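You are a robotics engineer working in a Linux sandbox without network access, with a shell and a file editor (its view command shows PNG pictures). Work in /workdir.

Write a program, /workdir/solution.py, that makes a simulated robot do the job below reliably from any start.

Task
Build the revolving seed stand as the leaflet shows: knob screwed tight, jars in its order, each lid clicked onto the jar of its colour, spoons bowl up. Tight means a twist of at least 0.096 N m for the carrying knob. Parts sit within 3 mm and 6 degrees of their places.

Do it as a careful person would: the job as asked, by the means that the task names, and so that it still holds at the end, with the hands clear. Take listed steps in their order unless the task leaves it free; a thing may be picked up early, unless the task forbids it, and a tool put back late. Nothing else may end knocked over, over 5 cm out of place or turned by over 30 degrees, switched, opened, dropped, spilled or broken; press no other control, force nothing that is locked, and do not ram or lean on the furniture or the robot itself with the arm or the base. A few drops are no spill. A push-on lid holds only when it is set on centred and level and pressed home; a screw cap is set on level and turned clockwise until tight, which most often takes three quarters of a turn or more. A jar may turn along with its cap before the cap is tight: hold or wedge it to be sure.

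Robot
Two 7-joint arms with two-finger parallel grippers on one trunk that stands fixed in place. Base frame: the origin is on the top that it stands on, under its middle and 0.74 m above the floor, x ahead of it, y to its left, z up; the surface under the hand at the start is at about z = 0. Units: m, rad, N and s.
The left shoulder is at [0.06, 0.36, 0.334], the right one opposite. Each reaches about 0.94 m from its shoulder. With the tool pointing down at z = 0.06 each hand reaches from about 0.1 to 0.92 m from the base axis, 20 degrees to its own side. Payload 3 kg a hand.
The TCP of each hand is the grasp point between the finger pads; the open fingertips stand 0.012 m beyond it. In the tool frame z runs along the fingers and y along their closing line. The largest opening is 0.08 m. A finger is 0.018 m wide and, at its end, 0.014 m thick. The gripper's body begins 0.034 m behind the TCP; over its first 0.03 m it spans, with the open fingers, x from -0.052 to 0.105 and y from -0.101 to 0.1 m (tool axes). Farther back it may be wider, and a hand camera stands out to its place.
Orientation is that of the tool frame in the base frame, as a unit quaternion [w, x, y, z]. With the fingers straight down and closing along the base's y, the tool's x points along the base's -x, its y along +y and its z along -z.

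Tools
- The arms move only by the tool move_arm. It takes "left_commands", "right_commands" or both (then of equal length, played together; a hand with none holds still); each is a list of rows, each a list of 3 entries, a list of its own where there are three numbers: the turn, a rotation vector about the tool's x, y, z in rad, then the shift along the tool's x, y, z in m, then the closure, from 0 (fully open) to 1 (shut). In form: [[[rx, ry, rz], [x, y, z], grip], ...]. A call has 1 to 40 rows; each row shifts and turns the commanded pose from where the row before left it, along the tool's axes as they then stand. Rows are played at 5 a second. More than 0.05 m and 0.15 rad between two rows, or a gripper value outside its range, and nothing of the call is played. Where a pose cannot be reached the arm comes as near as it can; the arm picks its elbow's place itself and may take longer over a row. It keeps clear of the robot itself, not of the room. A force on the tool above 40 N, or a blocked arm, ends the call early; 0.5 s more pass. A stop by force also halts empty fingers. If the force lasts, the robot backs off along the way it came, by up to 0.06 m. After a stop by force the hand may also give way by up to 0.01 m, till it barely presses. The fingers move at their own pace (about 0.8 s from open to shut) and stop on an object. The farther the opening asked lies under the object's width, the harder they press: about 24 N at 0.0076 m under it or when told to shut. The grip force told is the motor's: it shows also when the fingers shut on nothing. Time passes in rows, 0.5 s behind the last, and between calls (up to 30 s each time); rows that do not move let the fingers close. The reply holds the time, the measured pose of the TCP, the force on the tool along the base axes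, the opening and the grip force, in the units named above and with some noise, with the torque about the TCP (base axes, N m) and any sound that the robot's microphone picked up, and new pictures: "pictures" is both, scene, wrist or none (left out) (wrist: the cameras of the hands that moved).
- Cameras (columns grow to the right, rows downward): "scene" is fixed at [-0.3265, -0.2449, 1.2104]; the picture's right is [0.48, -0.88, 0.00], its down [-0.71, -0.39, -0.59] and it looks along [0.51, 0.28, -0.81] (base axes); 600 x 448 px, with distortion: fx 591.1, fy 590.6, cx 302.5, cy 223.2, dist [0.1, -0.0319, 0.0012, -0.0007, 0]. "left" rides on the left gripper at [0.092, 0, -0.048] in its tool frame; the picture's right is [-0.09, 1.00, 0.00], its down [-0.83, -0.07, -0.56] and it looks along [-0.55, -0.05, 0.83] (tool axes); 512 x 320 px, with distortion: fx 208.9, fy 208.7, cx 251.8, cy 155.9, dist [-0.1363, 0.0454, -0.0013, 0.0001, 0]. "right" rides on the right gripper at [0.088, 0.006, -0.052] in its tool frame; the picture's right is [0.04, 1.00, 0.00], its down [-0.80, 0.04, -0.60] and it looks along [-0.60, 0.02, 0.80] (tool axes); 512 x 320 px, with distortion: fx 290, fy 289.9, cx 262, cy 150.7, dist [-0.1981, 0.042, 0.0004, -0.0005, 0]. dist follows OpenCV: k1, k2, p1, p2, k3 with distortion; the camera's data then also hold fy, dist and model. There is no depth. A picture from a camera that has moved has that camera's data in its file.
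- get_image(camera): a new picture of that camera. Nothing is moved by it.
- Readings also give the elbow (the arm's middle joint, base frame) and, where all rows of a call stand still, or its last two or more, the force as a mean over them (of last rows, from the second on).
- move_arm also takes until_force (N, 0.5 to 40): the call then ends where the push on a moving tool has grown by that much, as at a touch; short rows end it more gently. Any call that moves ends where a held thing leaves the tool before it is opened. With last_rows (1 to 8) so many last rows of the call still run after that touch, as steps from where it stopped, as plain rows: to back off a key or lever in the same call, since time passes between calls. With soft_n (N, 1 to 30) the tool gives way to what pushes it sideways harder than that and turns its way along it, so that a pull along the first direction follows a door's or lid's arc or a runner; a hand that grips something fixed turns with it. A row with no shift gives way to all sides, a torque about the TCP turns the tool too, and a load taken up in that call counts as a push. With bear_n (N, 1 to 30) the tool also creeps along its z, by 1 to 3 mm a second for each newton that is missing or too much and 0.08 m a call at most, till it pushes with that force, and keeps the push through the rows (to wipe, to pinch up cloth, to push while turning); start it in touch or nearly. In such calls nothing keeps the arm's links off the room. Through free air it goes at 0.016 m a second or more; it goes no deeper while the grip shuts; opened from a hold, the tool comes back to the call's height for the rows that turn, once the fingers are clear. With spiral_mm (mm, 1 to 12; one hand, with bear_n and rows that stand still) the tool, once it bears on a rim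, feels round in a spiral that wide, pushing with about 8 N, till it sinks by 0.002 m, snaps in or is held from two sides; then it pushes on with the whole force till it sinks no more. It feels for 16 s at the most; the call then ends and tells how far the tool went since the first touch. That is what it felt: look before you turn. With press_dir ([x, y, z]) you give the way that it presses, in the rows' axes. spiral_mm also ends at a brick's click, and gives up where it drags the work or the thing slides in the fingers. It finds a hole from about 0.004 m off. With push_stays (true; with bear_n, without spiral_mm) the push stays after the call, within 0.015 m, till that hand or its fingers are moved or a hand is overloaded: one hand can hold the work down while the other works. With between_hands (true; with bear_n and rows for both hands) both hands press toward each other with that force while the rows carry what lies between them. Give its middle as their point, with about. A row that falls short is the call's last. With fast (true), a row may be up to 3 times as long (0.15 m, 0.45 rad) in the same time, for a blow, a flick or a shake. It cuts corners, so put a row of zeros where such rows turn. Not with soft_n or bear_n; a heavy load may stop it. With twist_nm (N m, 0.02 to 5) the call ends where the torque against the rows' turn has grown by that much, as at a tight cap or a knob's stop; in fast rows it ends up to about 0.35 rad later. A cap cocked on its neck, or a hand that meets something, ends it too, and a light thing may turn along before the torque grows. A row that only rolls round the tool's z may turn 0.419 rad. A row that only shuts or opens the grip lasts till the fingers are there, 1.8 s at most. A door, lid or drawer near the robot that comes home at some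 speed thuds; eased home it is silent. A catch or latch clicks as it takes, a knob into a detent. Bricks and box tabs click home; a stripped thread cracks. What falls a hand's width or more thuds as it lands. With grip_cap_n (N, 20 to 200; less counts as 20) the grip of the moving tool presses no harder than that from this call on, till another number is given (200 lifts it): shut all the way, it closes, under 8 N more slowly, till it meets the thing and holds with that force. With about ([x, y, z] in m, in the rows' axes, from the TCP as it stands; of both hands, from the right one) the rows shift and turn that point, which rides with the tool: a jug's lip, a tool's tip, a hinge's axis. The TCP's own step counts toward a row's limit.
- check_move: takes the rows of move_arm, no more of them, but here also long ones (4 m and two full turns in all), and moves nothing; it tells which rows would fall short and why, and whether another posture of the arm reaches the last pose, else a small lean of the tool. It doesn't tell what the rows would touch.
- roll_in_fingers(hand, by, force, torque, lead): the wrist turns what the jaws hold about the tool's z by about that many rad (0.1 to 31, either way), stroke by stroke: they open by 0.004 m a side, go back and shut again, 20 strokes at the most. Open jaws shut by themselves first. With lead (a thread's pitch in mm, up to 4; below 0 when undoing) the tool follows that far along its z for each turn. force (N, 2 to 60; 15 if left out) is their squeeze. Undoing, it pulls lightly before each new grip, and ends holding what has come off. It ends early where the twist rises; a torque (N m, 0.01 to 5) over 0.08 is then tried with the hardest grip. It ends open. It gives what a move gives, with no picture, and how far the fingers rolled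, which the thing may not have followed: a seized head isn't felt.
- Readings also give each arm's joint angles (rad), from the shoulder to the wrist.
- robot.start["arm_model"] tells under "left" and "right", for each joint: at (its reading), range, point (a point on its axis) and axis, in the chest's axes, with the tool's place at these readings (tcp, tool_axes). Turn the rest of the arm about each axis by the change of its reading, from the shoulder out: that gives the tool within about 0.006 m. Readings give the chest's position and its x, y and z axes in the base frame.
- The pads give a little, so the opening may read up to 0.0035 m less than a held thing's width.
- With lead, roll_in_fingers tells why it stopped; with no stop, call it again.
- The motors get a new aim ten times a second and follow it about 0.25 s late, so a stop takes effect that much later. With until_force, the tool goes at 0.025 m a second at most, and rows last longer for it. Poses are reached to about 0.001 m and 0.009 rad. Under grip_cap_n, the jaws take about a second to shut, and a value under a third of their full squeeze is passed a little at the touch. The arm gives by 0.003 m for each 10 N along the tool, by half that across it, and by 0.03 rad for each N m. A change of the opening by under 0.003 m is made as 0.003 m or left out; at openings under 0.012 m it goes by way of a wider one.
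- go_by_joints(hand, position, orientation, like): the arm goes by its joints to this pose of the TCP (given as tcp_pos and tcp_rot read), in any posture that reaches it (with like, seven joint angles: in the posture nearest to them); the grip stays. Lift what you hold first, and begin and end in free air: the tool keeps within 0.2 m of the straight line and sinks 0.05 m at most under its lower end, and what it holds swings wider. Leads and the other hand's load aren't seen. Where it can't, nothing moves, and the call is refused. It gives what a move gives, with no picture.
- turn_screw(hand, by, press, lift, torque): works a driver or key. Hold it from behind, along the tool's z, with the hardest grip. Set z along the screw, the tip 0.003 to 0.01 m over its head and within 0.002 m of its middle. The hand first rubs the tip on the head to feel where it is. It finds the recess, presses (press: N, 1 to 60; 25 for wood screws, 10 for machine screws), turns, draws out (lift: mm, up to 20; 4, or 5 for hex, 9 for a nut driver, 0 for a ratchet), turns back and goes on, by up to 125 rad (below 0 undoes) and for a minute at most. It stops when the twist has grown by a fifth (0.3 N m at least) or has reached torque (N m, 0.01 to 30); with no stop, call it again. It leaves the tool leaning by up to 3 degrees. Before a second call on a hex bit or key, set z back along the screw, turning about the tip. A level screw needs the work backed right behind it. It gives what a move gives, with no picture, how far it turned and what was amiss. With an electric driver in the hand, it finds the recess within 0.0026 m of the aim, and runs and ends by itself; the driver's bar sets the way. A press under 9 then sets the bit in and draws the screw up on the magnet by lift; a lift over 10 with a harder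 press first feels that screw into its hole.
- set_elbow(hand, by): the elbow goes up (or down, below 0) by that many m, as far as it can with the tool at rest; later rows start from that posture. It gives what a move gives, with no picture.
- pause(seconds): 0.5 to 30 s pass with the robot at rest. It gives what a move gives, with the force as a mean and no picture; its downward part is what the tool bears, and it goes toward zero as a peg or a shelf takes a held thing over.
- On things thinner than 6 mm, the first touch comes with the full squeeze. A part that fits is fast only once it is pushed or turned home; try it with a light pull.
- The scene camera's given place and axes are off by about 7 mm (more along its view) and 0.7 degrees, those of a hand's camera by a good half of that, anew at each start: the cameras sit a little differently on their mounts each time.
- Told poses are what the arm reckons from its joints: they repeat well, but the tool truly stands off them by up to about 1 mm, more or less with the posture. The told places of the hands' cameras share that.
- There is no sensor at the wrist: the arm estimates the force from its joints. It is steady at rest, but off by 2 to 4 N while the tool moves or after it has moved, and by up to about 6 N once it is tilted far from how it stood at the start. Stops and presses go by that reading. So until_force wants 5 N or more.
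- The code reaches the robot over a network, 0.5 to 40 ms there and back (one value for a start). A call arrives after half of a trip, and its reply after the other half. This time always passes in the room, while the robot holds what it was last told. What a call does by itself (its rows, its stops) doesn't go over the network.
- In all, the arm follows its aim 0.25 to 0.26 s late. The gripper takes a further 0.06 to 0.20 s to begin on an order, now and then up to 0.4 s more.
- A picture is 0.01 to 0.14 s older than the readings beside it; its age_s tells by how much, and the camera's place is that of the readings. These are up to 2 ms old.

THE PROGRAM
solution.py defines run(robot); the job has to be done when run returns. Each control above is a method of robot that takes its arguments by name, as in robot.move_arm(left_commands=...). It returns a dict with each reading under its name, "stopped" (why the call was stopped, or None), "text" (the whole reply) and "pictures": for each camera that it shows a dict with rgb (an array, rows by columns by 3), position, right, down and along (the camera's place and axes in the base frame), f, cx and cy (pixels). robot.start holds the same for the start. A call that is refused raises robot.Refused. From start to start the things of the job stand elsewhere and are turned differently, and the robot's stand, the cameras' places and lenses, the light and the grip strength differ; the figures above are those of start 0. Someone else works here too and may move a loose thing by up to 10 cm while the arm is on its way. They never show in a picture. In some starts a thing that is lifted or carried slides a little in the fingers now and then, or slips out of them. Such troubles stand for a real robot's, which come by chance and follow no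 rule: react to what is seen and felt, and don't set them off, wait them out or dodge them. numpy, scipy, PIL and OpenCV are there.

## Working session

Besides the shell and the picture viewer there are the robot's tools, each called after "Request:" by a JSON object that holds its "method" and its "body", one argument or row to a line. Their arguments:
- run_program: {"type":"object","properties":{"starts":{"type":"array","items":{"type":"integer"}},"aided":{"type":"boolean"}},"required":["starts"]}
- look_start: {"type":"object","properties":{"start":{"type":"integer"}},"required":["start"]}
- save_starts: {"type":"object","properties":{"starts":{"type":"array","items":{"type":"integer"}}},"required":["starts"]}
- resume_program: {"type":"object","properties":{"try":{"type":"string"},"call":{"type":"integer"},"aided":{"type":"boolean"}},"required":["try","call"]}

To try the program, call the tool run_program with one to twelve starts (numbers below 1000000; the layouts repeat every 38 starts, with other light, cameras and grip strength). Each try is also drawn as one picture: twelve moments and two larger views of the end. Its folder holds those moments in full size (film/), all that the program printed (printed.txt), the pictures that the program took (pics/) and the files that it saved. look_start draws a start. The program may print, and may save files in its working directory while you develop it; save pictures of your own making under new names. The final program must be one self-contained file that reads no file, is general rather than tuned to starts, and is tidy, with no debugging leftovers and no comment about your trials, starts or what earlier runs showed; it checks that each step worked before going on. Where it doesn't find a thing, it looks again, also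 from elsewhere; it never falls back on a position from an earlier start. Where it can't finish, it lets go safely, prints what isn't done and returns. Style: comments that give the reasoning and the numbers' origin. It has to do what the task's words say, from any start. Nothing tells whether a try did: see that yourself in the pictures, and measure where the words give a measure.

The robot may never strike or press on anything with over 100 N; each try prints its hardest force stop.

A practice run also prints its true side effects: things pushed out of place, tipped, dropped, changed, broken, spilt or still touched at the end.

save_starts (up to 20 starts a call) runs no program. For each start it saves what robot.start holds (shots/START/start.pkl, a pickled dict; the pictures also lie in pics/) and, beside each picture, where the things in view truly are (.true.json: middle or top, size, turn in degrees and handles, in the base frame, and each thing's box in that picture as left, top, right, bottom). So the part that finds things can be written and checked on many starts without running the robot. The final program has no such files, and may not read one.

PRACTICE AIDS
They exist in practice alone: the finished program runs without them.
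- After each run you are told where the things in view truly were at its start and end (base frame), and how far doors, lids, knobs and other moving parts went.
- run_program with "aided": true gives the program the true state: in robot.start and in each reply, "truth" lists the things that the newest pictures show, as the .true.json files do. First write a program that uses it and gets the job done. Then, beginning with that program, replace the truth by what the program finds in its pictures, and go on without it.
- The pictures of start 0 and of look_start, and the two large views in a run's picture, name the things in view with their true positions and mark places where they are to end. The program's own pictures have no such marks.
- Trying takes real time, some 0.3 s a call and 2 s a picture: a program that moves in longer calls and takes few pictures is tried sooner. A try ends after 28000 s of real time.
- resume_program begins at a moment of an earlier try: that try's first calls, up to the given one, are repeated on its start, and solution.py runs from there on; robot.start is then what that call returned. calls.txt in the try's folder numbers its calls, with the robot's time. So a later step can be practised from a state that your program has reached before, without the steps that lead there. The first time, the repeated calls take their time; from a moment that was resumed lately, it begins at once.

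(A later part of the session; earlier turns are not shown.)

```bash
cd /workdir && ls && cat dev/mk.sh && cat dev/p5_job.py
```

```text
dev
dev_ctx4
dev_ctx5
dev_ctx6
dev_ctx7
dev_ctx8
dev_ctx9
final.py
pics
runs
shots
solution.py
start0
v
cd /workdir; cat dev/p1_base.py dev/p2_things.py dev/p2_vision.py dev/p2_room.py dev/p3_arm.py dev/p4_plan.py dev/p5_job.py > final.py
if [ "$1" = final ]; then cp final.py solution.py; else cat final.py dev/hooks.py > solution.py; echo "$1" >> solution.py; fi
python3 -c "import solution"; wc -l final.py


# ---------------------------------------------------------------------------------------------
# The job
# ---------------------------------------------------------------------------------------------

TOUCH = 7  # N; the force reading wanders by up to 4 N in a move
HOME = 1.8  # a part this near to its seat's height is home; the task allows 3 mm
PITCH = 1.25  # of the spindle's M8 thread
# A spoon that has slid down in the fingers looks swung toward the camera, so its tries go farthest that way.
SPOON_TRIES = [*np.outer([0, 4, 8], heading(np.pi)), *3 * heading(np.radians([0, 60, -60, 120, -120])),
               *np.outer([12, -6], heading(np.pi))]
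MOST_ATTEMPTS, MOST_STEPS = 30, 100


class Builder:
    def __init__(self, robot):
        self.room = Room()
        self.arms = [Arm(robot, side, self.room) for side in ("left", "right")]
        self.planner = Planner(self.room, self.arms)
        self.way = None  # the way of the part that is in hand
        self.clicked = []  # the lids that were heard to snap on
        self.finished = False

    # -- looking ------------------------------------------------------------------------------

    def sweep_views(self, stations, radius=280):
        """Pictures from high up, with the hands drawn in; stations are (swing toward the middle, lean)."""
        views = []
        for arm, other in itertools.permutations(self.arms):
            other.park()
            arm.opening = 20  # nearly shut, the fingers hide least
            for swing, lean in stations:
                with suppress(NoWay):
                    arm.travel(arm.from_polar(radius, -swing * arm.outward, 380, 0, lean))
                    views.append(arm.view())
        return views

    def survey(self, attempt):
        """Find everything anew, from other places at each attempt, and from more if something is missing."""
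        room, off, views = self.room, (0, 0.15, -0.15)[attempt % 3], []
        if room.leaflet.place is None:
            # Until the wall is known, the hands only rise, draw in and stay upright.
            for arm in self.arms:
                start = arm.polar(arm.pose)
                arm.play(arm.sweep([start, at_height(start, 390), np.r_[280, start[1], 390, start[3:]]], 40))
            views += self.sweep_views([(0.8 + off, 0), (0.3 + off, 0), (-0.3, 0)])
            room.find_leaflet(views)
        for radius in (280, 450):
            upright = [(0.5 - off, 0.1), (-0.5, 0.3)] * (not views or radius > 280)
            views += self.sweep_views([(1.35 + off, 0.45), (0.75 + off, 0.45), (0.1 + off, 0.45), *upright], radius)
            if room.built:
                room.find_stand(views)
            room.find_all(views, [arm for arm in self.arms if not arm.calibrated])
            if room.solids() == room.parts:
                break

    def calibrate(self, arm):
        """Feel the table's height, then set the camera right on the foot and what lies about it."""
        room = self.room
        for spot in self.planner.free_spots(replace(room.sleeve, place=room.foot.place)):
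            poses = arm.poses(at_height(spot, 12), ANY_YAW, 0)
            cost, pose = best_pose(arm, poses, arm.rate(poses, 20), ask=True)
            if np.isfinite(cost):
                break
        else:
            raise Setback("there is no bare spot at which to feel the table")
        arm.opening = 20
        arm.travel(hover(pose))
        if arm.sink(arm.aim[2] - pose[2] - 14, TOUCH) or not arm.sink(30, TOUCH, step=1.2):
            raise Setback("the table isn't where it was seen")
        error = arm.tcp[2] - 12  # the fingertips stand 12 mm beyond the TCP
        arm.table, arm.aim = arm.table + error, arm.aim - error * UP
        arm.line(hover(pose))
        arm.opening, views = 80, []
        # An error of the mount turns with the hand, while the things stay: that tells them apart.
        for place, (yaw, z) in itertools.product((room.foot.place, spot),
                                                 ((-1.6, 170), (0, 230), (1.6, 170), (3.0, 200), (0, 150))):
            with suppress(NoWay):
                if len(views) < 5:
                    arm.travel(arm.poses(at_height(place, z), [arm.kin.bearing(place) + yaw], 0)[0])
                    views.append(arm.view())
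        if len(views) < 3:
            raise Setback(f"the {arm.side} camera has too few views to be set right")
        column = [thing for thing in room.column if thing in room.built or thing is room.foot]
        groups = [column] + [[thing] for thing in room.solids([*room.built, room.foot, *room.spoons])]
        fit(groups, views, ON_TABLE, room.screens, [arm], reaches=(10, 8, 5, 3, 2, 1.5, 1.5))
        arm.calibrated = True

    def views_from(self, arm, pose, aside):
        """Pictures from both sides of a pose, which see round whatever hides the middle."""
        views = []
        for side in (1, -1):
            with suppress(NoWay):
                arm.travel(pose + np.r_[side * aside * heading(pose[3] + np.pi / 2), 0, 0], margin=8)
                views.append(arm.view())
        arm.travel(pose)
        return views if len(views) == 2 else views + [arm.view()]

    def close_views(self, place, arms=()):
        arm, pose = self.planner.lookout(place, arms or self.arms)
        if not arm.calibrated:
            self.calibrate(arm)
        arm.opening = 80
        return self.views_from(arm, pose, 50)

    def see_stand(self, views):
        if self.room.see_stand(views) < SEEN:
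            raise Setback("the stand isn't where it was")

    def see_tumbled(self, part):
        """Which face a small thing lies on shows only from close by."""
        with suppress(NoWay):
            views = self.close_views(raised(part.middle, 110))
            self.room.find(part, views, np.linalg.norm((TABLE - part.middle)[..., :2], axis=2) < 75)
        if part.place is None:
            raise Setback(f"the {part.name} isn't where it seemed to be")
        part.tumbled = False

    def see_part(self, part, views):
        before = replace(part)
        turns = either_way(0.3, 0.05) if part.lying else either_way(part.shape.period / 2, 0.1)
        search([part], views, level_grid((0, 0), 9, 1.5), turns, self.room.screens, part.middle)
        fit([[part]], views, freedom_of(part), self.room.screens)
        if search([part], views, others=self.room.screens) < SEEN:
            part.become(before)
            part.tumbled = True
            raise Setback(f"the {part.name} isn't where it was")

    def see_load(self, arm, earlier_views):
        """Look whether the part has slid or swung in the fingers.

        One picture tells its pose less well than the grip did, so another pose has to fit far better to count.
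        """
        part, view, axes, found = arm.load, arm.view(), turn(arm.pose[3] * UP), []
        if part.shape is SPOON:  # the outline of its stem looks the same however it sits
            if earlier_views and arm.pose[4] < 0.5 and view.shows(part.place):  # leaning more, it sees it end on
                arm.hold(part.move(0, turn(swing_of(part, arm.tcp, [*earlier_views, view])), arm.tcp))
            return
        others = [thing for thing in self.room.screens if thing is not part]
        if len(view.outline([part], others)[0]) < 0.6 * len(view.outline([part])[0]):
            return  # it is behind the knob
        for aside, slide, swing, doubt in ((0, 0, 0, 0), (1, 9, 0, 0.25), (3, 9, 0.5, 0.35)):
            trial = replace(part)
            search([trial], [view], either_way(aside, 1, axes[:, 0])[:, None] + either_way(slide, 1),
                   either_way(swing, 0.04, axes[:, 1]), others, arm.tcp)
            fit([[Thing("grip", Shape(), arm.tcp, axes), trial]], [view], IN_HAND, others, reaches=(6, 4, 3, 2, 1.5))
            found.append((search([trial], [view], others=others) - doubt, doubt, trial))
        agreement, doubt, trial = max(found, key=lambda sighting: sighting[0])
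        if doubt and agreement > 0.2:
            part.become(trial)
            arm.hold(part)

    # -- taking and leaving -------------------------------------------------------------------

    def take(self, way):
        arm, part = way.arm, way.part
        arm.opening = min(way.width + way.spare, 80)
        before, views = replace(part), self.views_from(arm, hover(way.pick), 35)
        if not all(view.shows(part.middle) for view in views):  # a finger is in the way
            views.append(arm.view())
        self.see_part(part, views)
        moved = part.place + part.axes @ before.local(way.pick[:3])
        way.pick[:3] = at_height(moved, max(moved[2], lowest_tcp(way.pick[4])) if before.propped else way.pick[2])
        way.pick[3] += wrap(part.yaw - before.yaw) * part.lying
        above = raised(way.pick, 4) if way.pick[2] < lowest_tcp(way.pick[4]) - 1 else way.pick
        arm.line(raised(hover(above), -8))
        if arm.sink(arm.aim[2] - above[2], TOUCH) and arm.tcp[2] > above[2] + 1.5:
            raise Setback(f"the hand met something on its way to the {part.name}")
        arm.settle(above[:3])
        if above is not way.pick:  # the pads reach under the stem's middle only with the tips on the table
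            arm.sink(10, TOUCH, step=1.2)
        arm.grip(0)
        # Only to put it elsewhere, any hold will do: end to end, or with a pad in a jar's mouth.
        narrowest = way.width if way.to_seat else min(part.handling.width, part.shape.height)
        if not narrowest - 3 < arm.width < way.width + 3:
            part.tumbled = True
            raise Setback(f"the fingers missed the {part.name}")
        if np.isfinite(way.upright):  # the pads have centred it and set it square to themselves
            closing, axis, pinched = arm.axes[:, 1], part.axes[:, 2], part.along(part.local(arm.tcp)[2])
            part.move(closing * (closing @ (arm.tcp - pinched)),
                      turn(np.cross(closing, axis) * (closing @ axis)), pinched)
        arm.hold(part)
        arm.heard = ""

    @staticmethod
    def lift(arm):
        arm.line(raised(arm.pose, 35), 6)

    def let_go(self, arm, by):
        arm.load = None
        arm.grip(min(max(arm.width, self.way.width) + by, 80))
        arm.line(hover(arm.pose), 12)

    def set_down(self, arm, pose):
        part = arm.load
        arm.travel(raised(pose, 35))
        arm.settle(raised(pose, 35)[:3])
        if not arm.sink(30, TOUCH):
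            arm.sink(min(10, arm.aim[2] + 1.5 - lowest_tcp(pose[4])), TOUCH, step=1.5)
        self.let_go(arm, WIDE)
        part.come_to_rest().tumbled = True

    def drag(self, way):
        arm, part = way.arm, way.part
        arm.opening = 1
        arm.travel(hover(way.pick))
        if not arm.sink(arm.aim[2] - way.pick[2] - 8, TOUCH) and not arm.sink(20, TOUCH, step=1.2):
            raise Setback(f"the fingers didn't meet the {part.name}")
        part.move(way.drop[:3] - way.pick[:3], np.eye(3), 0).tumbled = True
        arm.line(at_height(way.drop, arm.aim[2]), 4, pushing=True, bear_n=7, press_dir=arm.downward)
        arm.line(hover(arm.pose))

    def carry_stand(self, way):
        """Move the stand just clear of the table. Its 20 N draw the hand down by 6 of the 10 mm that it rises."""
        arm, room = way.arm, self.room
        arm.opening = way.width + WIDE
        self.see_stand(self.views_from(arm, hover(way.pick), 35))
        pick = np.r_[room.foot.place[:2], way.pick[2:]]
        arm.line(hover(pick))
        if arm.sink(arm.aim[2] - pick[2], TOUCH):
            raise Setback("the hand met something on its way to the stand")
        arm.grip(0)
        arm.line(raised(pick, 10), 3, pushing=True)
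        arm.line(raised(way.drop, 10), 5, pushing=True)
        arm.line(way.drop, 2, pushing=True)
        for part in room.built:
            part.move(way.drop[:3] - pick[:3], np.eye(3), 0)
        self.let_go(arm, WIDE)
        self.see_stand(self.views_from(arm, arm.pose, 35))

    # -- fitting ------------------------------------------------------------------------------

    def approach(self, way):
        """Carry a part to over its seat, and look at both."""
        arm, part, room = way.arm, way.part, self.room
        top = max(thing.along(thing.shape.height)[2] for thing in room.built)
        above, seat = raised(way.drop, top + 12 - part.handling.home), room.seat(part)
        if views := not way.blind and self.views_from(arm, above, 50):
            self.see_stand(views)
        if apart(seat, room.seat(part)) > 6:
            cost, way.drop = self.planner.seating(arm, part, way.drop[4], arm.in_hand.place)
            if np.isinf(cost):
                raise Setback(f"the {part.name}'s seat has moved out of reach")
        arm.travel(at_height(way.drop, above[2]))
        self.see_load(arm, views)

    @staticmethod
    def align(arm, part, mouth):
        """Hold a part upright, 3 mm over a point. It may touch early, if it has slid unseen."""
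        # Lean the hand by as much as the part has swung in the fingers.
        pose = arm.pose + np.r_[0, 0, 0, 0, np.cross(part.axes[:, 2], UP) @ arm.axes[:, 1]]
        pose[:3] = mouth - tool_axes(pose) @ arm.in_hand.place
        if not arm.line(raised(pose, 3), 4, until_force=TOUCH):
            arm.settle(mouth + 3 * UP, arm.in_hand.place)
        elif part.place[2] > mouth[2] + (30 if part.shape is SPOON else 12):  # farther than it can slide
            raise Setback(f"the {part.name} met something over its seat")

    def start(self, way):
        """Get a part well into its seat. If it lands on the rim, it feels round for the hole. A spoon would only
        swing in the fingers, so that is lifted and tried aside instead."""
        arm, part, handling, spoon = way.arm, way.part, way.part.handling, way.part.shape is SPOON
        # A spoon beside its socket stands on the plate, 13 mm lower; a cocked jar gets about 6 mm in.
        well_in = handling.entry - (24 if spoon else 12 if part in self.room.jars else 1.5)
        for aside in SPOON_TRIES if spoon else [0 * UP, *2.5 * AROUND[::24]]:
            self.approach(way)
            self.align(arm, part, at_height(self.room.seat(part), handling.entry) + turn(arm.pose[3] * UP) @ aside)
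            arm.sink(part.place[2] - well_in + 4.5, TOUCH, step=1.2)
            if not spoon and part.place[2] > well_in:
                arm.rest(10, bear_n=7, spiral_mm=4, press_dir=arm.downward)
            if part.place[2] < well_in and self.room.is_started(part):
                return
            self.draw_out(arm, part)
        raise Setback(f"the {part.name} didn't go in")

    @staticmethod
    def draw_out(arm, part):
        arm.line(at_height(arm.pose, arm.tcp[2] + part.handling.entry + 12 - part.place[2]), 5)

    def lower(self, arm, part):
        """Take a part down to its seat."""
        home = part.handling.home
        if part.place[2] > home + 6:
            arm.sink(part.place[2] - home - 4, 10, step=3)
        if not arm.sink(part.place[2] - home + 6, TOUCH, step=1.2):
            self.draw_out(arm, part)
            raise Setback(f"there is nothing under the {part.name}")
        if part is self.room.bearing:
            # It takes so hard a push that it may slide up in the fingers, until their tips are down at the
            # foot, 2.5 mm lower than they should be. They then take it again, higher up.
            for again in (True, True, False):
                if self.work_down(arm, part, home - 2.5) or not again:
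                    break
                arm.grip(arm.width + NARROW)
                arm.line(raised(arm.pose, 6))
                arm.grip(0)
        elif part in self.room.column:
            self.work_down(arm, part, home + 0.5)

    @staticmethod
    def work_down(arm, ring, goal):
        """Push a tight ring down to a height, turning it to and fro; True if it stops short of that."""
        yaw, stuck = arm.pose[3], 0
        for side in [1, -1] * 30:
            before = ring.place[2]
            if before < goal or stuck == 2:
                break
            # The arm gives 0.3 mm for each newton. The push grows to 30 N, but to 22 N where the seat is near.
            force = 22 if before < ring.handling.home + HOME else 30
            z = max(arm.aim[2] - np.clip(0.3 * (force - arm.push), -1, 3), arm.tcp[2] - 11)
            jolted = arm.line(np.r_[arm.aim[:2], z, yaw + side * SWING, arm.pose[4]], pushing=True)
            stuck = stuck + 1 if ring.place[2] > before - 0.3 and (jolted or arm.push > force - 8) else 0
        arm.line(np.r_[arm.aim[:2], arm.tcp[2], yaw, arm.pose[4]], pushing=True)
        return stuck == 2

    def click(self, arm, lid):
        """Press a lid on, 5 N harder at each step, until it is heard to snap."""
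        while "snap" not in arm.heard and lid not in self.clicked:
            if arm.tcp[2] - arm.aim[2] > 9.5 or lid.place[2] < lid.handling.home - 6:
                self.draw_out(arm, lid)
                lid.tumbled = True
                raise Setback(f"the {lid.name} didn't click")
            arm.line(raised(arm.pose, -1.5), pushing=True)
        self.clicked.append(lid)
        arm.line(at_height(arm.pose, arm.tcp[2] + lid.handling.home - lid.place[2]), 3)

    def screw(self, arm, knob):
        """Turn the knob down stroke by stroke, until it bears a twist well over the 0.096 N m asked.

        The torque reading drifts by about 0.1 N m while the arm moves, so the twist is taken at
        rest, as what the reading loses when the fingers open.
        """
        handling, yaw, proofs = knob.handling, arm.pose[3], 0
        to_go = knob.place[2] - handling.home
        arm.grip(0, grip_cap_n=20)  # the pads then slip before the thread is harmed
        for _ in range(34):  # the thread takes 6 turns; the rest is for it to catch
            goal = np.r_[arm.aim[:2], arm.tcp[2] - 1, yaw - STROKE, 0]
            if to_go > 4.5:  # it is pressed on until the thread has surely caught
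                arm.line(goal, pushing=True, bear_n=8)
            elif arm.line(goal, pushing=True, twist_nm=0.2):
                arm.line(arm.pose - [0, 0, 0, 0.12, 0], pushing=True)
            to_go = max(to_go - PITCH * (yaw - arm.pose[3]) / (2 * np.pi), 0)
            loaded, head = arm.twist, at_height(arm.tcp, handling.home + handling.grip + to_go)
            arm.load = None
            arm.grip(handling.width + NARROW)
            twist = abs(loaded - arm.twist)
            proofs = proofs + 1 if twist > 0.13 and to_go < 4.5 else 0
            knob.place = at_height(knob.place, handling.home + to_go)
            if proofs == 2:
                arm.rest(grip_cap_n=200)
                print(f"The knob is tight: it bore {twist:.2f} N m.")
                return
            arm.line(np.r_[head, yaw, 0])
            arm.settle(head)
            arm.grip(0)
            if abs(arm.width - handling.width) > 3:
                raise Setback("the knob has left the spindle")
            arm.hold(knob)
        raise Setback("the knob doesn't get tight")

    def drive_home(self, arm, part):
        room = self.room
        (self.screw if part is room.knob else self.click if part in room.lids else self.lower)(arm, part)
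        self.let_go(arm, NARROW)
        views = self.close_views(at_height(room.seat(part), max(arm.aim[2], 140)), [arm])
        part.tumbled = not room.see_on_seat(part, views)
        if part.tumbled:
            raise Setback(f"the {part.name} isn't seen on the stand")
        self.see_stand(views)
        if not room.is_home(part):
            raise Setback(f"the {part.name} isn't home")
        if part in room.column:
            part.place, part.axes = room.seat(part), turn(part.yaw * UP)
        room.built.append(part)

    # -- the steps ----------------------------------------------------------------------------

    def carry_out(self, ways):
        for way in ways:
            arm, part = way.arm, way.part
            if not arm.calibrated:
                self.calibrate(arm)
                return  # all places have shifted a little, so the step is planned anew
            if not way.twisted or arm.twist_over(way.pick) and (way := self.planner.to_any_spot(way)):
                break
            arm.park()
        else:
            for arm in self.arms:
                arm.failed_grips.clear()
            raise Setback(f"no hand can go on with the {self.room.next_part.name}")
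        self.way = way
        if part in self.room.built or not way.width:
            (self.carry_stand if way.width else self.drag)(way)
            return
        # The dish and the plate hide the stand, and a spoon from the table turns the camera off it.
        way.blind = way.to_seat and (part.shape in (DISH, PLATE) or part.lying)
        if way.blind:
            self.see_stand(self.close_views(self.room.foot.place + (165 if part.lying else 130) * UP, [arm]))
        arm.failed_grips.append(way.pick)  # until it has worked
        self.take(way)
        arm.failed_grips.pop()
        if not way.to_seat:
            self.lift(arm)
            self.set_down(arm, way.drop)
            return
        if not self.room.is_started(part):
            self.lift(arm)
            self.start(way)
        self.drive_home(arm, part)

    def inspect(self):
        """A last look at what has been put into the stand; anything amiss is to be done again."""
        room = self.room
        views = self.close_views(room.foot.place + 170 * UP)
        self.see_stand(views)
        for part in room.lids + room.spoons:
            if not (room.see_on_seat(part, views) and room.is_home(part)):
                room.built.remove(part)
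                raise Setback(f"the {part.name} has left its place")
        self.finished = True

    def advance(self):
        """Do the next thing that the leaflet's next step needs."""
        room, planner, part = self.room, self.planner, self.room.next_part
        for arm in self.arms:
            arm.park()
        if part is None:
            self.inspect()
        elif part.place is None:
            raise Setback(f"the {part.name} wasn't found")
        elif tumbled := [other for other in room.solids(room.built) if other.tumbled and not room.is_started(other)]:
            self.see_tumbled(tumbled[0])
        elif part is not room.foot:
            self.carry_out(planner.in_seat(part) if room.is_started(part) else planner.ways(part))
        elif not planner.site_is_good():
            self.carry_out(planner.ways(part, next_up=False))
        elif crowding := [other for other in room.parts[3:] if planner.is_in_the_way(other)]:
            self.carry_out(planner.ways(crowding[0], next_up=False))
        else:
            room.built.append(part)

    def withdraw(self):
        """Empty the hands safely and lift them."""
        for arm in self.arms:
            if arm.load is not None and not self.room.is_started(arm.load):
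                arm.load.tumbled = True
                with suppress(Setback):
                    arm.line(raised(arm.pose, 30), 6)
                    self.set_down(arm, self.way.pick)
            if arm.opening == 0:
                self.let_go(arm, NARROW)
            if arm.twisted:
                arm.park()
            elif arm.aim[2] < 180 and arm.pose[4] <= STEEP:
                with suppress(Setback):
                    arm.line(at_height(arm.pose, 180))
            arm.opening = 80

    def build(self, troubles):
        steps = iter(range(MOST_STEPS, 0, -1))
        for attempt in range(MOST_ATTEMPTS):
            try:
                self.withdraw()
                self.survey(attempt)
                while not self.finished and next(steps, 0):
                    self.advance()
                return
            except troubles as trouble:
                print(f"Setback: {trouble}.")


def run(robot):
    # A reckoning that a hidden or missing thing upsets is met like any setback: by looking again.
    troubles = (Setback, robot.Refused, ValueError, TypeError, LookupError, cv2.error)
    builder = Builder(robot)
    builder.build(troubles)
    for last_move in (builder.withdraw, *(arm.park for arm in builder.arms)):
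        with suppress(*troubles):
            last_move()
    left = [part.name for part in builder.room.parts if part not in builder.room.built]
    print("Not done: " + ", ".join(left) if left else "The stand is built.")
```

```bash
cd /workdir && cp -r dev dev_ctx10 && cat dev/p3_arm.py
```

```text
# ---------------------------------------------------------------------------------------------
# The arms
# ---------------------------------------------------------------------------------------------

STEEP = 0.8  # a hand that leans more than this can reach in under and between the robot's own parts


def hover(pose):
    """Where the fingertips wait over a grip, clear of the part."""
    return raised(pose, 35 if pose[4] > STEEP else 60)


def backed_off(pose):
    """A steeply leaning hand drawn back, along its fingers, out of such a nook."""
    return pose - np.r_[90 * tool_axes(pose)[:, 2], 0, 0] * (pose[4] > STEEP)


def hand_balls(opening):
    """The hand as balls (x, y, z, radius) in the tool frame, from the gripper's data sheet."""
    half = opening / 2
    # Fingers: 18 wide, 14 thick at the pads and flaring out to 27 above them.
    balls = [(x, side * (half + y), z, 0) for side in (-1, 1) for x in (-9, 0, 9)
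             for y, z in ((0, 12), (14, 12), (14, -4), (21, -13), (27, -22))]
    # Palm, from 34 to 105 behind the TCP; the box on its -x side; the camera on its +x side.
    balls += [(x, y, -42, 8) for x in (-13, 0, 13) for y in np.linspace(-96, 96, 15)]
    balls += [(0, y, -68, 26) for y in np.linspace(-80, 80, 7)]
    balls += [(x, y, -88, 17) for x in (-12, 12) for y in np.linspace(-84, 84, 9)]
    balls += [(x, y, -50, 5) for x in (-35, -49) for y in (-13, 0, 13)]
    balls += [(x, y, z, 14) for x, z in ((84, -64), (102, -58)) for y in (-14, 14)]
    # The column up to the wrist.
    balls += [(0, 0, z, 52) for z in (-105, -150, -200, -240)] + [(70, 0, -95, 25)]
    return np.array(balls, float)


def lowest_tcp(lean):
    """How low the TCP may come over the table: the fingertips 1.5 mm clear of it, the rest 3 mm."""
    balls = hand_balls(0)
    margins = np.where(balls[:, 3] > 0, balls[:, 3] + 3, 1.5)
    return (margins - balls[:, :3] @ tool_axes([0, 0, 0, 0, lean])[2]).max()


class Kinematics:
    """The arm's joints from robot.start["arm_model"], to rank poses before check_move is asked."""

    FREE = [0, 1, 3, 4, 5, 6]  # joint 3 stays at 0, the elbow-up posture that the arm prefers

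    def __init__(self, model, chest):
        self.rest = np.array(model["at"])
        self.low, self.high = np.array(model["range"]).T
        self.points = (np.array(model["point"]) + chest) * 1000
        self.axes = unit(np.array(model["axis"]))
        self.tcp = (np.array(model["tcp"]) + chest) * 1000
        self.tool = np.array(model["tool_axes"]).T
        self.shoulder = self.points[0]

    def bearing(self, places):
        reach = np.asarray(places)[..., :2] - self.shoulder[:2]
        return np.arctan2(reach[..., 1], reach[..., 0])

    def forward(self, joints):
        rotation, shift, points, axes = np.eye(3)[None], np.zeros((len(joints), 3)), [], []
        for point, axis, change in zip(self.points, self.axes, (joints - self.rest).T):
            points.append(rotation @ point + shift)
            rotation = rotation @ turn(np.outer(change, axis))
            axes.append(rotation @ axis)
            shift = points[-1] - rotation @ point
        return (rotation @ self.tcp + shift, rotation @ self.tool,
                np.stack(points, 1), np.stack(axes, 1))

    def solve(self, poses):
        """Joint angles, their least distance to a limit (-1: out of reach) and the joints' places."""
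        poses = np.atleast_2d(poses)
        goal, bearing = tool_axes(poses), self.bearing(poses)
        # Newton steps from a half-bent arm that already faces the goal and has its wrist rolled.
        joints = np.tile([0.0, 0.1, 0.0, 2.2, 0.0, 0.9, 0.0], (len(poses), 1))
        joints[:, 0] = bearing * self.axes[0, 2]
        joints[:, 6] = (bearing - poses[:, 3]) * self.axes[0, 2]
        for _ in range(12):
            tcp, tool, points, axes = self.forward(joints)
            twist = Rotation.from_matrix(goal @ tool.transpose(0, 2, 1)).as_rotvec()
            error = np.c_[(poses[:, :3] - tcp) / 300, twist]
            rows = np.dstack([np.cross(axes, tcp[:, None] - points) / 300, axes])[:, self.FREE]
            step = np.linalg.solve(rows @ rows.transpose(0, 2, 1) + 0.002 * np.eye(6),
                                   rows @ error[..., None])[..., 0]
            joints[:, self.FREE] += step / np.maximum(1, 2 * abs(step).max(1, keepdims=True))
        # With its wrist nearly straight the real arm strays from this posture, so that counts as barely in reach.
        slack = np.c_[joints - self.low, self.high - joints, (joints[:, 5] - 0.25).clip(0.041)].min(1)
        return joints, np.where(np.linalg.norm(error, axis=1) < 0.003, slack, -1), points


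class Arm:
    """One arm. It keeps the commanded pose, since the rows of move_arm are steps from that."""

    def __init__(self, robot, side, room):
        self.robot, self.side, self.room = robot, side, room
        self.kin = Kinematics(robot.start["arm_model"][side], robot.start["chest position"])
        room.shoulders.append(self.kin.shoulder)
        self.outward = np.sign(self.kin.shoulder[1])
        self.mount = np.zeros(6)  # correction of the camera's told place and axes
        self.table = -5.0  # the table's height as this arm reckons it, until it is felt
        self.calibrated = False
        self.twisted = False  # whether it is in a posture that Kinematics doesn't cover
        self.heard = ""
        self.load = self.in_hand = None  # the Thing in the fingers, and its pose in the tool frame
        self.load_width = 0
        self.failed_grips = []
        self.read(robot.start)
        self.aim, self.aim_axes, self.opening = self.tcp, self.axes, self.width

    def read(self, reply):
        self.text = reply["text"]
        self.heard += " ".join(line for line in self.text.splitlines() if "heard" in line)
        self.tcp = np.array(reply[self.side + "_tcp_pos"]) * 1000 - self.table * UP
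        self.axes = Rotation.from_quat(np.roll(reply[self.side + "_tcp_rot"], -1)).as_matrix()
        self.joints = np.array(reply[self.side + "_joint angles"])
        self.width = reply[self.side + "_gripper_width"] * 1000
        self.push = reply[self.side + "_contact_force"][2]
        self.twist = reply[self.side + "_ft_torque"][2]
        if self.load is not None:
            self.load.become(replace(self.in_hand).move(self.tcp, self.axes, 0))
            self.load.held_at = self.tcp

    def hold(self, thing):
        self.load, self.in_hand = thing, replace(thing).move(-self.tcp, self.axes.T, self.tcp)
        self.load_width = self.width

    def view(self):
        return View(self, self.robot.get_image(camera=self.side)["pictures"][self.side])

    def trust_reading(self, share):
        """Draw the reckoned command toward the reading."""
        self.aim = self.aim + share * (self.tcp - self.aim)
        self.aim_axes = self.aim_axes @ turn(share * turn_between(self.aim_axes, self.axes))

    @property
    def pose(self):
        """The commanded pose; its yaw is unwound by the wrist's roll, which spans over a half turn."""
        rough = self.kin.bearing(self.aim) - self.joints[6] * self.kin.axes[0, 2]
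        closing, along = self.aim_axes[:, 1], self.aim_axes[:, 2]
        yaw = rough + wrap(np.arctan2(-closing[0], closing[1]) - rough)
        return np.r_[self.aim, yaw, np.arctan2(-along @ heading(yaw), -along[2])]

    @property
    def downward(self):
        return (-UP @ self.aim_axes).tolist()

    def polar(self, pose):
        """(radius, bearing, z, yaw against the bearing, lean) about the shoulder."""
        bearing = self.kin.bearing(pose)
        return np.array([apart(pose, self.kin.shoulder), bearing, pose[2], pose[3] - bearing, pose[4]])

    def from_polar(self, radius, bearing, z, yaw, lean):
        return np.r_[(self.kin.shoulder + radius * heading(bearing))[:2], z, yaw + bearing, lean]

    def poses(self, place, yaws, lean):
        """Poses at one place, their yaws unwound toward the middle of the wrist's roll."""
        middle = self.kin.bearing(place) - (self.kin.low[6] + self.kin.high[6]) / 2 * self.kin.axes[0, 2]
        return np.array([np.r_[place, middle + wrap(yaw - middle), lean] for yaw in yaws])

    # -- moves --------------------------------------------------------------------------------

    def steps(self, poses):
        """The turn and shift from each pose to the next, in the tool's axes."""
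        place, axes = self.aim, self.aim_axes
        for pose, next_axes in zip(poses, tool_axes(poses)):
            yield turn_between(axes, next_axes), (pose[:3] - place) @ axes
            place, axes = pose[:3], next_axes

    def rows(self, steps):
        closure = float(np.clip(1 - self.opening / 80, 0, 1))
        return {self.side + "_commands": [[rotation.tolist(), (shift / 1000).tolist(), closure]
                                          for rotation, shift in steps]}

    def send(self, rows, pushing=False, **options):
        """One call of move_arm. True if a touch or twist that was asked for ended it."""
        reply = self.robot.move_arm(**rows, **options)
        self.read(reply)
        why = reply["stopped"] or ("out of reach" if "out of reach" in self.text else "")
        if "row's line" in why or "bear_n" in options:
            self.aim = at_height(self.aim, self.tcp[2])
        if "row's line" not in why:
            # Each stop puts the reckoning off by a millimetre or so; free moves make up for that.
            self.trust_reading(1 if why or "spiral_mm" in options else 0 if pushing else 0.3)
        if self.load is not None and self.width < self.load_width - 3.5:
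            lost, self.load = self.load, None
            lost.place, lost.tumbled = None, True
            raise Setback(f"the {lost.name} slipped out of the fingers")
        # A spiral always tells why it ended; even a slow touch can jolt the reading past the force limit.
        expected = ("asked" in why or "spiral_mm" in options
                    or "its limit" in why and (pushing or "until_force" in options))
        if why and not expected:
            raise Setback(f"the {self.side} arm {why.split(';')[0]}")
        return bool(why)

    def play(self, poses, **options):
        """Move through poses, one a row."""
        for part in np.array_split(np.array(poses), -(-len(poses) // 40)):
            rows = self.rows(self.steps(part))
            self.aim, self.aim_axes = part[-1, :3], tool_axes(part[-1])
            if self.send(rows, **options):
                return True
        return False

    def line(self, goal, step=15.0, **options):
        """Straight move, at most `step` mm and 0.14 rad a row (a row may turn 0.15)."""
        start = self.pose
        count = max(np.linalg.norm(goal[:3] - start[:3]) / step, np.hypot(*(goal - start)[3:]) / 0.13)
        return self.play(np.linspace(start, goal, int(count) + 2)[1:], **options)

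    def rest(self, count=1, **options):
        return self.send(self.rows([(0 * UP, 0 * UP)] * count), pushing=True, **options)

    def grip(self, opening, **options):
        self.opening = opening
        self.rest(**options)

    def settle(self, target, point=0 * UP):
        """Bring a point of the tool frame right to a target. The joints stick, so that the tool
        stops up to 1.5 mm off its aim; the aim is moved on by most of what is missing."""
        for _ in range(4):
            miss = target - self.tcp - self.axes @ point
            if np.linalg.norm(miss * [1, 1, 0.5]) < 0.6:
                break
            self.line(self.pose + np.r_[0.7 * miss, 0, 0], 5)

    def sink(self, by, force, step=5.0):
        """Straight down; True if a touch ended it."""
        return self.line(raised(self.pose, -by), step, until_force=force)

    # -- planning -----------------------------------------------------------------------------

    def sweep(self, corners, step):
        """Poses along corners given in polar form: arcs about the shoulder keep the elbow's bend."""
        poses = []
        for a, b in zip(corners, corners[1:]):
            radius, bearing, z, yaw, lean = b - a
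            length = np.linalg.norm([radius, bearing * max(a[0], b[0]), z * (2 if z < 0 else 1)])
            count = max(length, np.hypot(yaw + bearing, lean) * max(step / 0.13, 110)) / step
            poses += [self.from_polar(*p) for p in np.linspace(a, b, int(np.ceil(count)) + 1)[1:]]
        return np.array(poses or [self.from_polar(*corners[-1])])

    def gaps(self, poses, opening, skip, more=()):
        """For each pose, the gap to the room from the hand and from more balls (centres for each pose, radius)."""
        hand = hand_balls(opening)
        centres = poses[:, None, :3] + hand[:, :3] @ tool_axes(poses).transpose(0, 2, 1)
        radii = np.concatenate([hand[:, 3], *(np.full(places.shape[1], radius) for places, radius in more)])
        centres = np.concatenate([centres, *(places for places, _ in more)], 1)
        over_table = np.where(radii > 0, centres[..., 2], np.inf)  # only the fingers come close to it
        return (np.minimum(self.room.gap(centres, skip, allowance=0.4 * radii), over_table) - radii).min(1)

    def clearance(self, poses, opening, skip=(), load=()):
        """For each pose: the slack of the joints, and the gap from hand, wrist and load to the room."""
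        poses = np.atleast_2d(poses)
        load = poses[:, None, :3] + np.reshape(load, (-1, 3)), 0
        if self.twisted:  # the arm is then left to the robot's own check
            return np.ones(len(poses)), self.gaps(poses, opening, skip, [load])
        _, slack, joints = self.kin.solve(poses)
        # The wrist and the lower forearm are about 130 mm thick with their housings.
        forearm = np.stack([joints[:, 4] + share * (joints[:, 3] - joints[:, 4]) for share in (0, 0.2, 0.4)], 1), 70
        return slack, self.gaps(poses, opening, skip, [forearm, load])

    def rate(self, poses, opening, skip=(), swing=(0,)):
        """What it costs to come down to each pose and swing there; infinite where that can't be done."""
        checked = [poses + [0, 0, 0, yaw, 0] for yaw in swing] + [[backed_off(hover(pose)) for pose in poses]]
        slack, gap = np.reshape(self.clearance(np.concatenate(checked), opening, skip), (2, len(checked), -1)).min(1)
        stretch = (np.linalg.norm(poses[:, :2] - self.kin.shoulder[:2], axis=1) - 450) / 250
        cost = 0.15 / slack.clip(0.01) + 12 / gap.clip(1, 30) + stretch ** 2 + 0.1 * abs(poses[:, 3] - self.pose[3])
        return np.where((slack > 0.04) & (gap > 2.5), cost + self.wariness(poses), np.inf)

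    def wariness(self, poses):
        """What it costs to try a failed grip again. After two failures, another one has to be found."""
        failures = sum((abs(poses - pose) < [20, 20, 20, 0.4, 0.2]).all(-1) for pose in self.failed_grips)
        return np.where(failures < 2, 3 * failures, np.inf)

    def load_points(self):
        """The underside of what is carried, from the TCP, as a disc that covers any turn of it."""
        if self.load is None:
            return ()
        reach = self.load.surface - self.tcp
        radius = np.linalg.norm(reach[:, :2], axis=1).max()
        depth = max(-reach[:, 2].min(), np.linalg.norm(self.in_hand.place))
        return np.concatenate([share * radius * AROUND[::2] - depth * UP for share in (0.3, 0.65, 1)])

    def kept_low(self, start, a, b, end):
        """A straight crossing that rises only where it has to: a load that slips then has less far to fall."""
        corners, path, load = [start], np.linspace(a, b, 40), self.load_points()
        for z in np.arange(start[2], a[2] - 20, 45):
            low = [at_height(corner, z) for corner in path]
            slack, gap = self.clearance([self.from_polar(*corner) for corner in low], 0, [self.load], load)
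            count = np.cumprod((slack > 0.03) & (gap > 14)).sum() - 3
            if count > 0:
                corners, path = corners + [low[0], low[count]], path[count:]
        return [*corners, path[0], b, end]

    def clear_routes(self, first, last):
        """Corners of the ways that rise, cross over clear of the room and come down; the lowest first."""
        start, end = self.polar(first), self.polar(last)
        skip, load, lowest = [self.load], self.load_points(), max(start[2], end[2])
        for z in [lowest] + [z for z in (110, 140, 175, 215, 260, 320, 380) if z > lowest + 10]:
            a, b = at_height(start, z), at_height(end, z)
            ends = self.clearance([self.from_polar(*a), self.from_polar(*b)], self.opening, skip, load)
            # Straight on; or with all turning done in the roomy middle of the arm's reach, to which the hand
            # may have to go on an arc inside the mast, or before it rises all the way.
            middle = np.r_[450, np.clip((a[1] + b[1]) / 2, -0.7, 0.7), z]
            via = [np.r_[middle, a[3], a[4] / 2], np.r_[middle, b[3], b[4] / 2]]
            arc_a, arc_b = (np.r_[pose[0], middle[1], pose[2:]] for pose in (a, b))
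            low_a, low_b = (at_height(pose, np.clip(175, pose[2], z)) for pose in (start, end))
            detours = [a, *via, b], [a, arc_a, *via, arc_b, b], [low_a, *via, low_b]
            if self.twisted:  # it can't turn the hand as freely, but it can come nearer to its shoulder
                detours = ([a, a + [out, 0, 0, 0, 0], arc_a + [out, 0, 0, 0, 0], b] for out in (-50, 80))
            for corners in ([a, b], *detours):
                slack, gap = self.clearance(self.sweep(corners, 15), self.opening, skip, load)
                if slack.min() >= 0 and gap.min() >= np.clip(ends[1].min() - 2, 2, 15):
                    if self.load is not None and len(corners) == 2:
                        yield self.kept_low(start, a, b, end)
                    yield [start, *corners, end]

    def route(self, goal, then=()):
        """The lowest clear way to a pose that the robot's own check allows, with the poses `then`; or None."""
        here, ends = self.pose, [(self.pose, goal)]
        if max(here[4], goal[4]) > STEEP:
            ends.append((backed_off(here), backed_off(goal)))
        for first, last in ends:
            for crossing in itertools.islice(self.clear_routes(first, last), None if self.twisted else 4):
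                corners = [self.polar(here), *crossing, self.polar(goal)]
                poses = self.sweep(corners, 45)
                poses = poses[::-(len(poses) // 32 + 1)][::-1]
                verdict = self.robot.check_move(**self.rows(self.steps([*poses, *then])))["text"]
                short = re.search(r"fall short: row (\d+)", verdict)
                if not short:
                    return corners
                if then and ("no clear posture" in verdict or int(short[1]) > len(poses)):
                    return None
        return None

    def reaches(self, pose, margin=0):
        """Whether the robot's own check lets the hand come down to a pose, and to those a margin beside it."""
        beside = [pose + np.r_[margin * way, 0, 0] for way in heading(THIRDS)]
        return self.route(hover(pose), [*map(hover, beside), *beside, pose]) is not None

    def reaches_somehow(self, pose):
        """Whether any posture at all gives a pose."""
        verdict = self.robot.check_move(**self.rows(self.steps([pose])))["text"]
        return "fall short" not in verdict or "another posture" in verdict

    def travel(self, goal, margin=0):
        """Go to a pose, provided that the hand has more than this margin round it there."""
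        roomy = self.gaps(goal[None], self.opening or self.width, [self.load])[0] > margin
        corners = roomy and self.route(goal)
        if not corners:
            raise NoWay(f"the {self.side} arm finds no clear way")
        poses = [self.pose, *self.sweep(corners, 45 if self.load is None else 30)]
        # A stop takes effect 0.25 s late. Sinking 9 mm a row, the hand meets an unseen thing with under 100 N.
        self.play(np.concatenate([np.linspace(a, b, 2 + int(max(a[2] - b[2], 0) / 9) * (b[2] < 220))[1:]
                                  for a, b in zip(poses, poses[1:])]))

    def by_joints(self, pose, **posture):
        """True if the arm got there."""
        quaternion = np.roll(Rotation.from_matrix(tool_axes(pose)).as_quat(), 1).tolist()
        position = ((pose[:3] + self.table * UP) / 1000).tolist()
        with suppress(self.robot.Refused):
            self.read(self.robot.go_by_joints(hand=self.side, position=position, orientation=quaternion, **posture))
            self.trust_reading(1)
        return np.linalg.norm(pose[:3] - self.tcp) < 10

    def twist_over(self, pose):
        """Come over a pose in whatever posture gets there; True if the hand can then go straight down to it."""
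        self.park()
        self.twisted = self.by_joints(at_height(pose, 200))
        return self.twisted and self.reaches(pose)

    def untwist(self):
        """Back into the usual posture, by the joints; that works only from and to some places."""
        for z in (max(self.aim[2], 200), 260, 140, 320):
            with suppress(Setback):
                self.line(at_height(self.pose, z))
            for radius, bearing in ((280, 0.8), (450, 0), (350, -0.7)):
                goal = self.from_polar(radius, bearing * self.outward, 380, 0, 0)
                if self.by_joints(goal, like=self.kin.solve(goal)[0][0].tolist()):
                    self.twisted = False
                    return
        raise Setback(f"the {self.side} arm can't get back into its usual posture")

    def park(self):
        """High and swung out to its own side, where it leaves the table to the other arm."""
        goal = self.from_polar(280, 0.8 * self.outward, 380, 0, 0)
        if np.linalg.norm(goal[:3] - self.aim) > 5 and not self.twisted:
            with suppress(NoWay):
                self.travel(goal)
        # Long runs of rows wind the arm up, too.
        if self.twisted or abs(self.joints - self.kin.solve(goal)[0][0]).max() > 0.8 or apart(goal, self.aim) > 20:
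            self.untwist()
            self.travel(goal)
```

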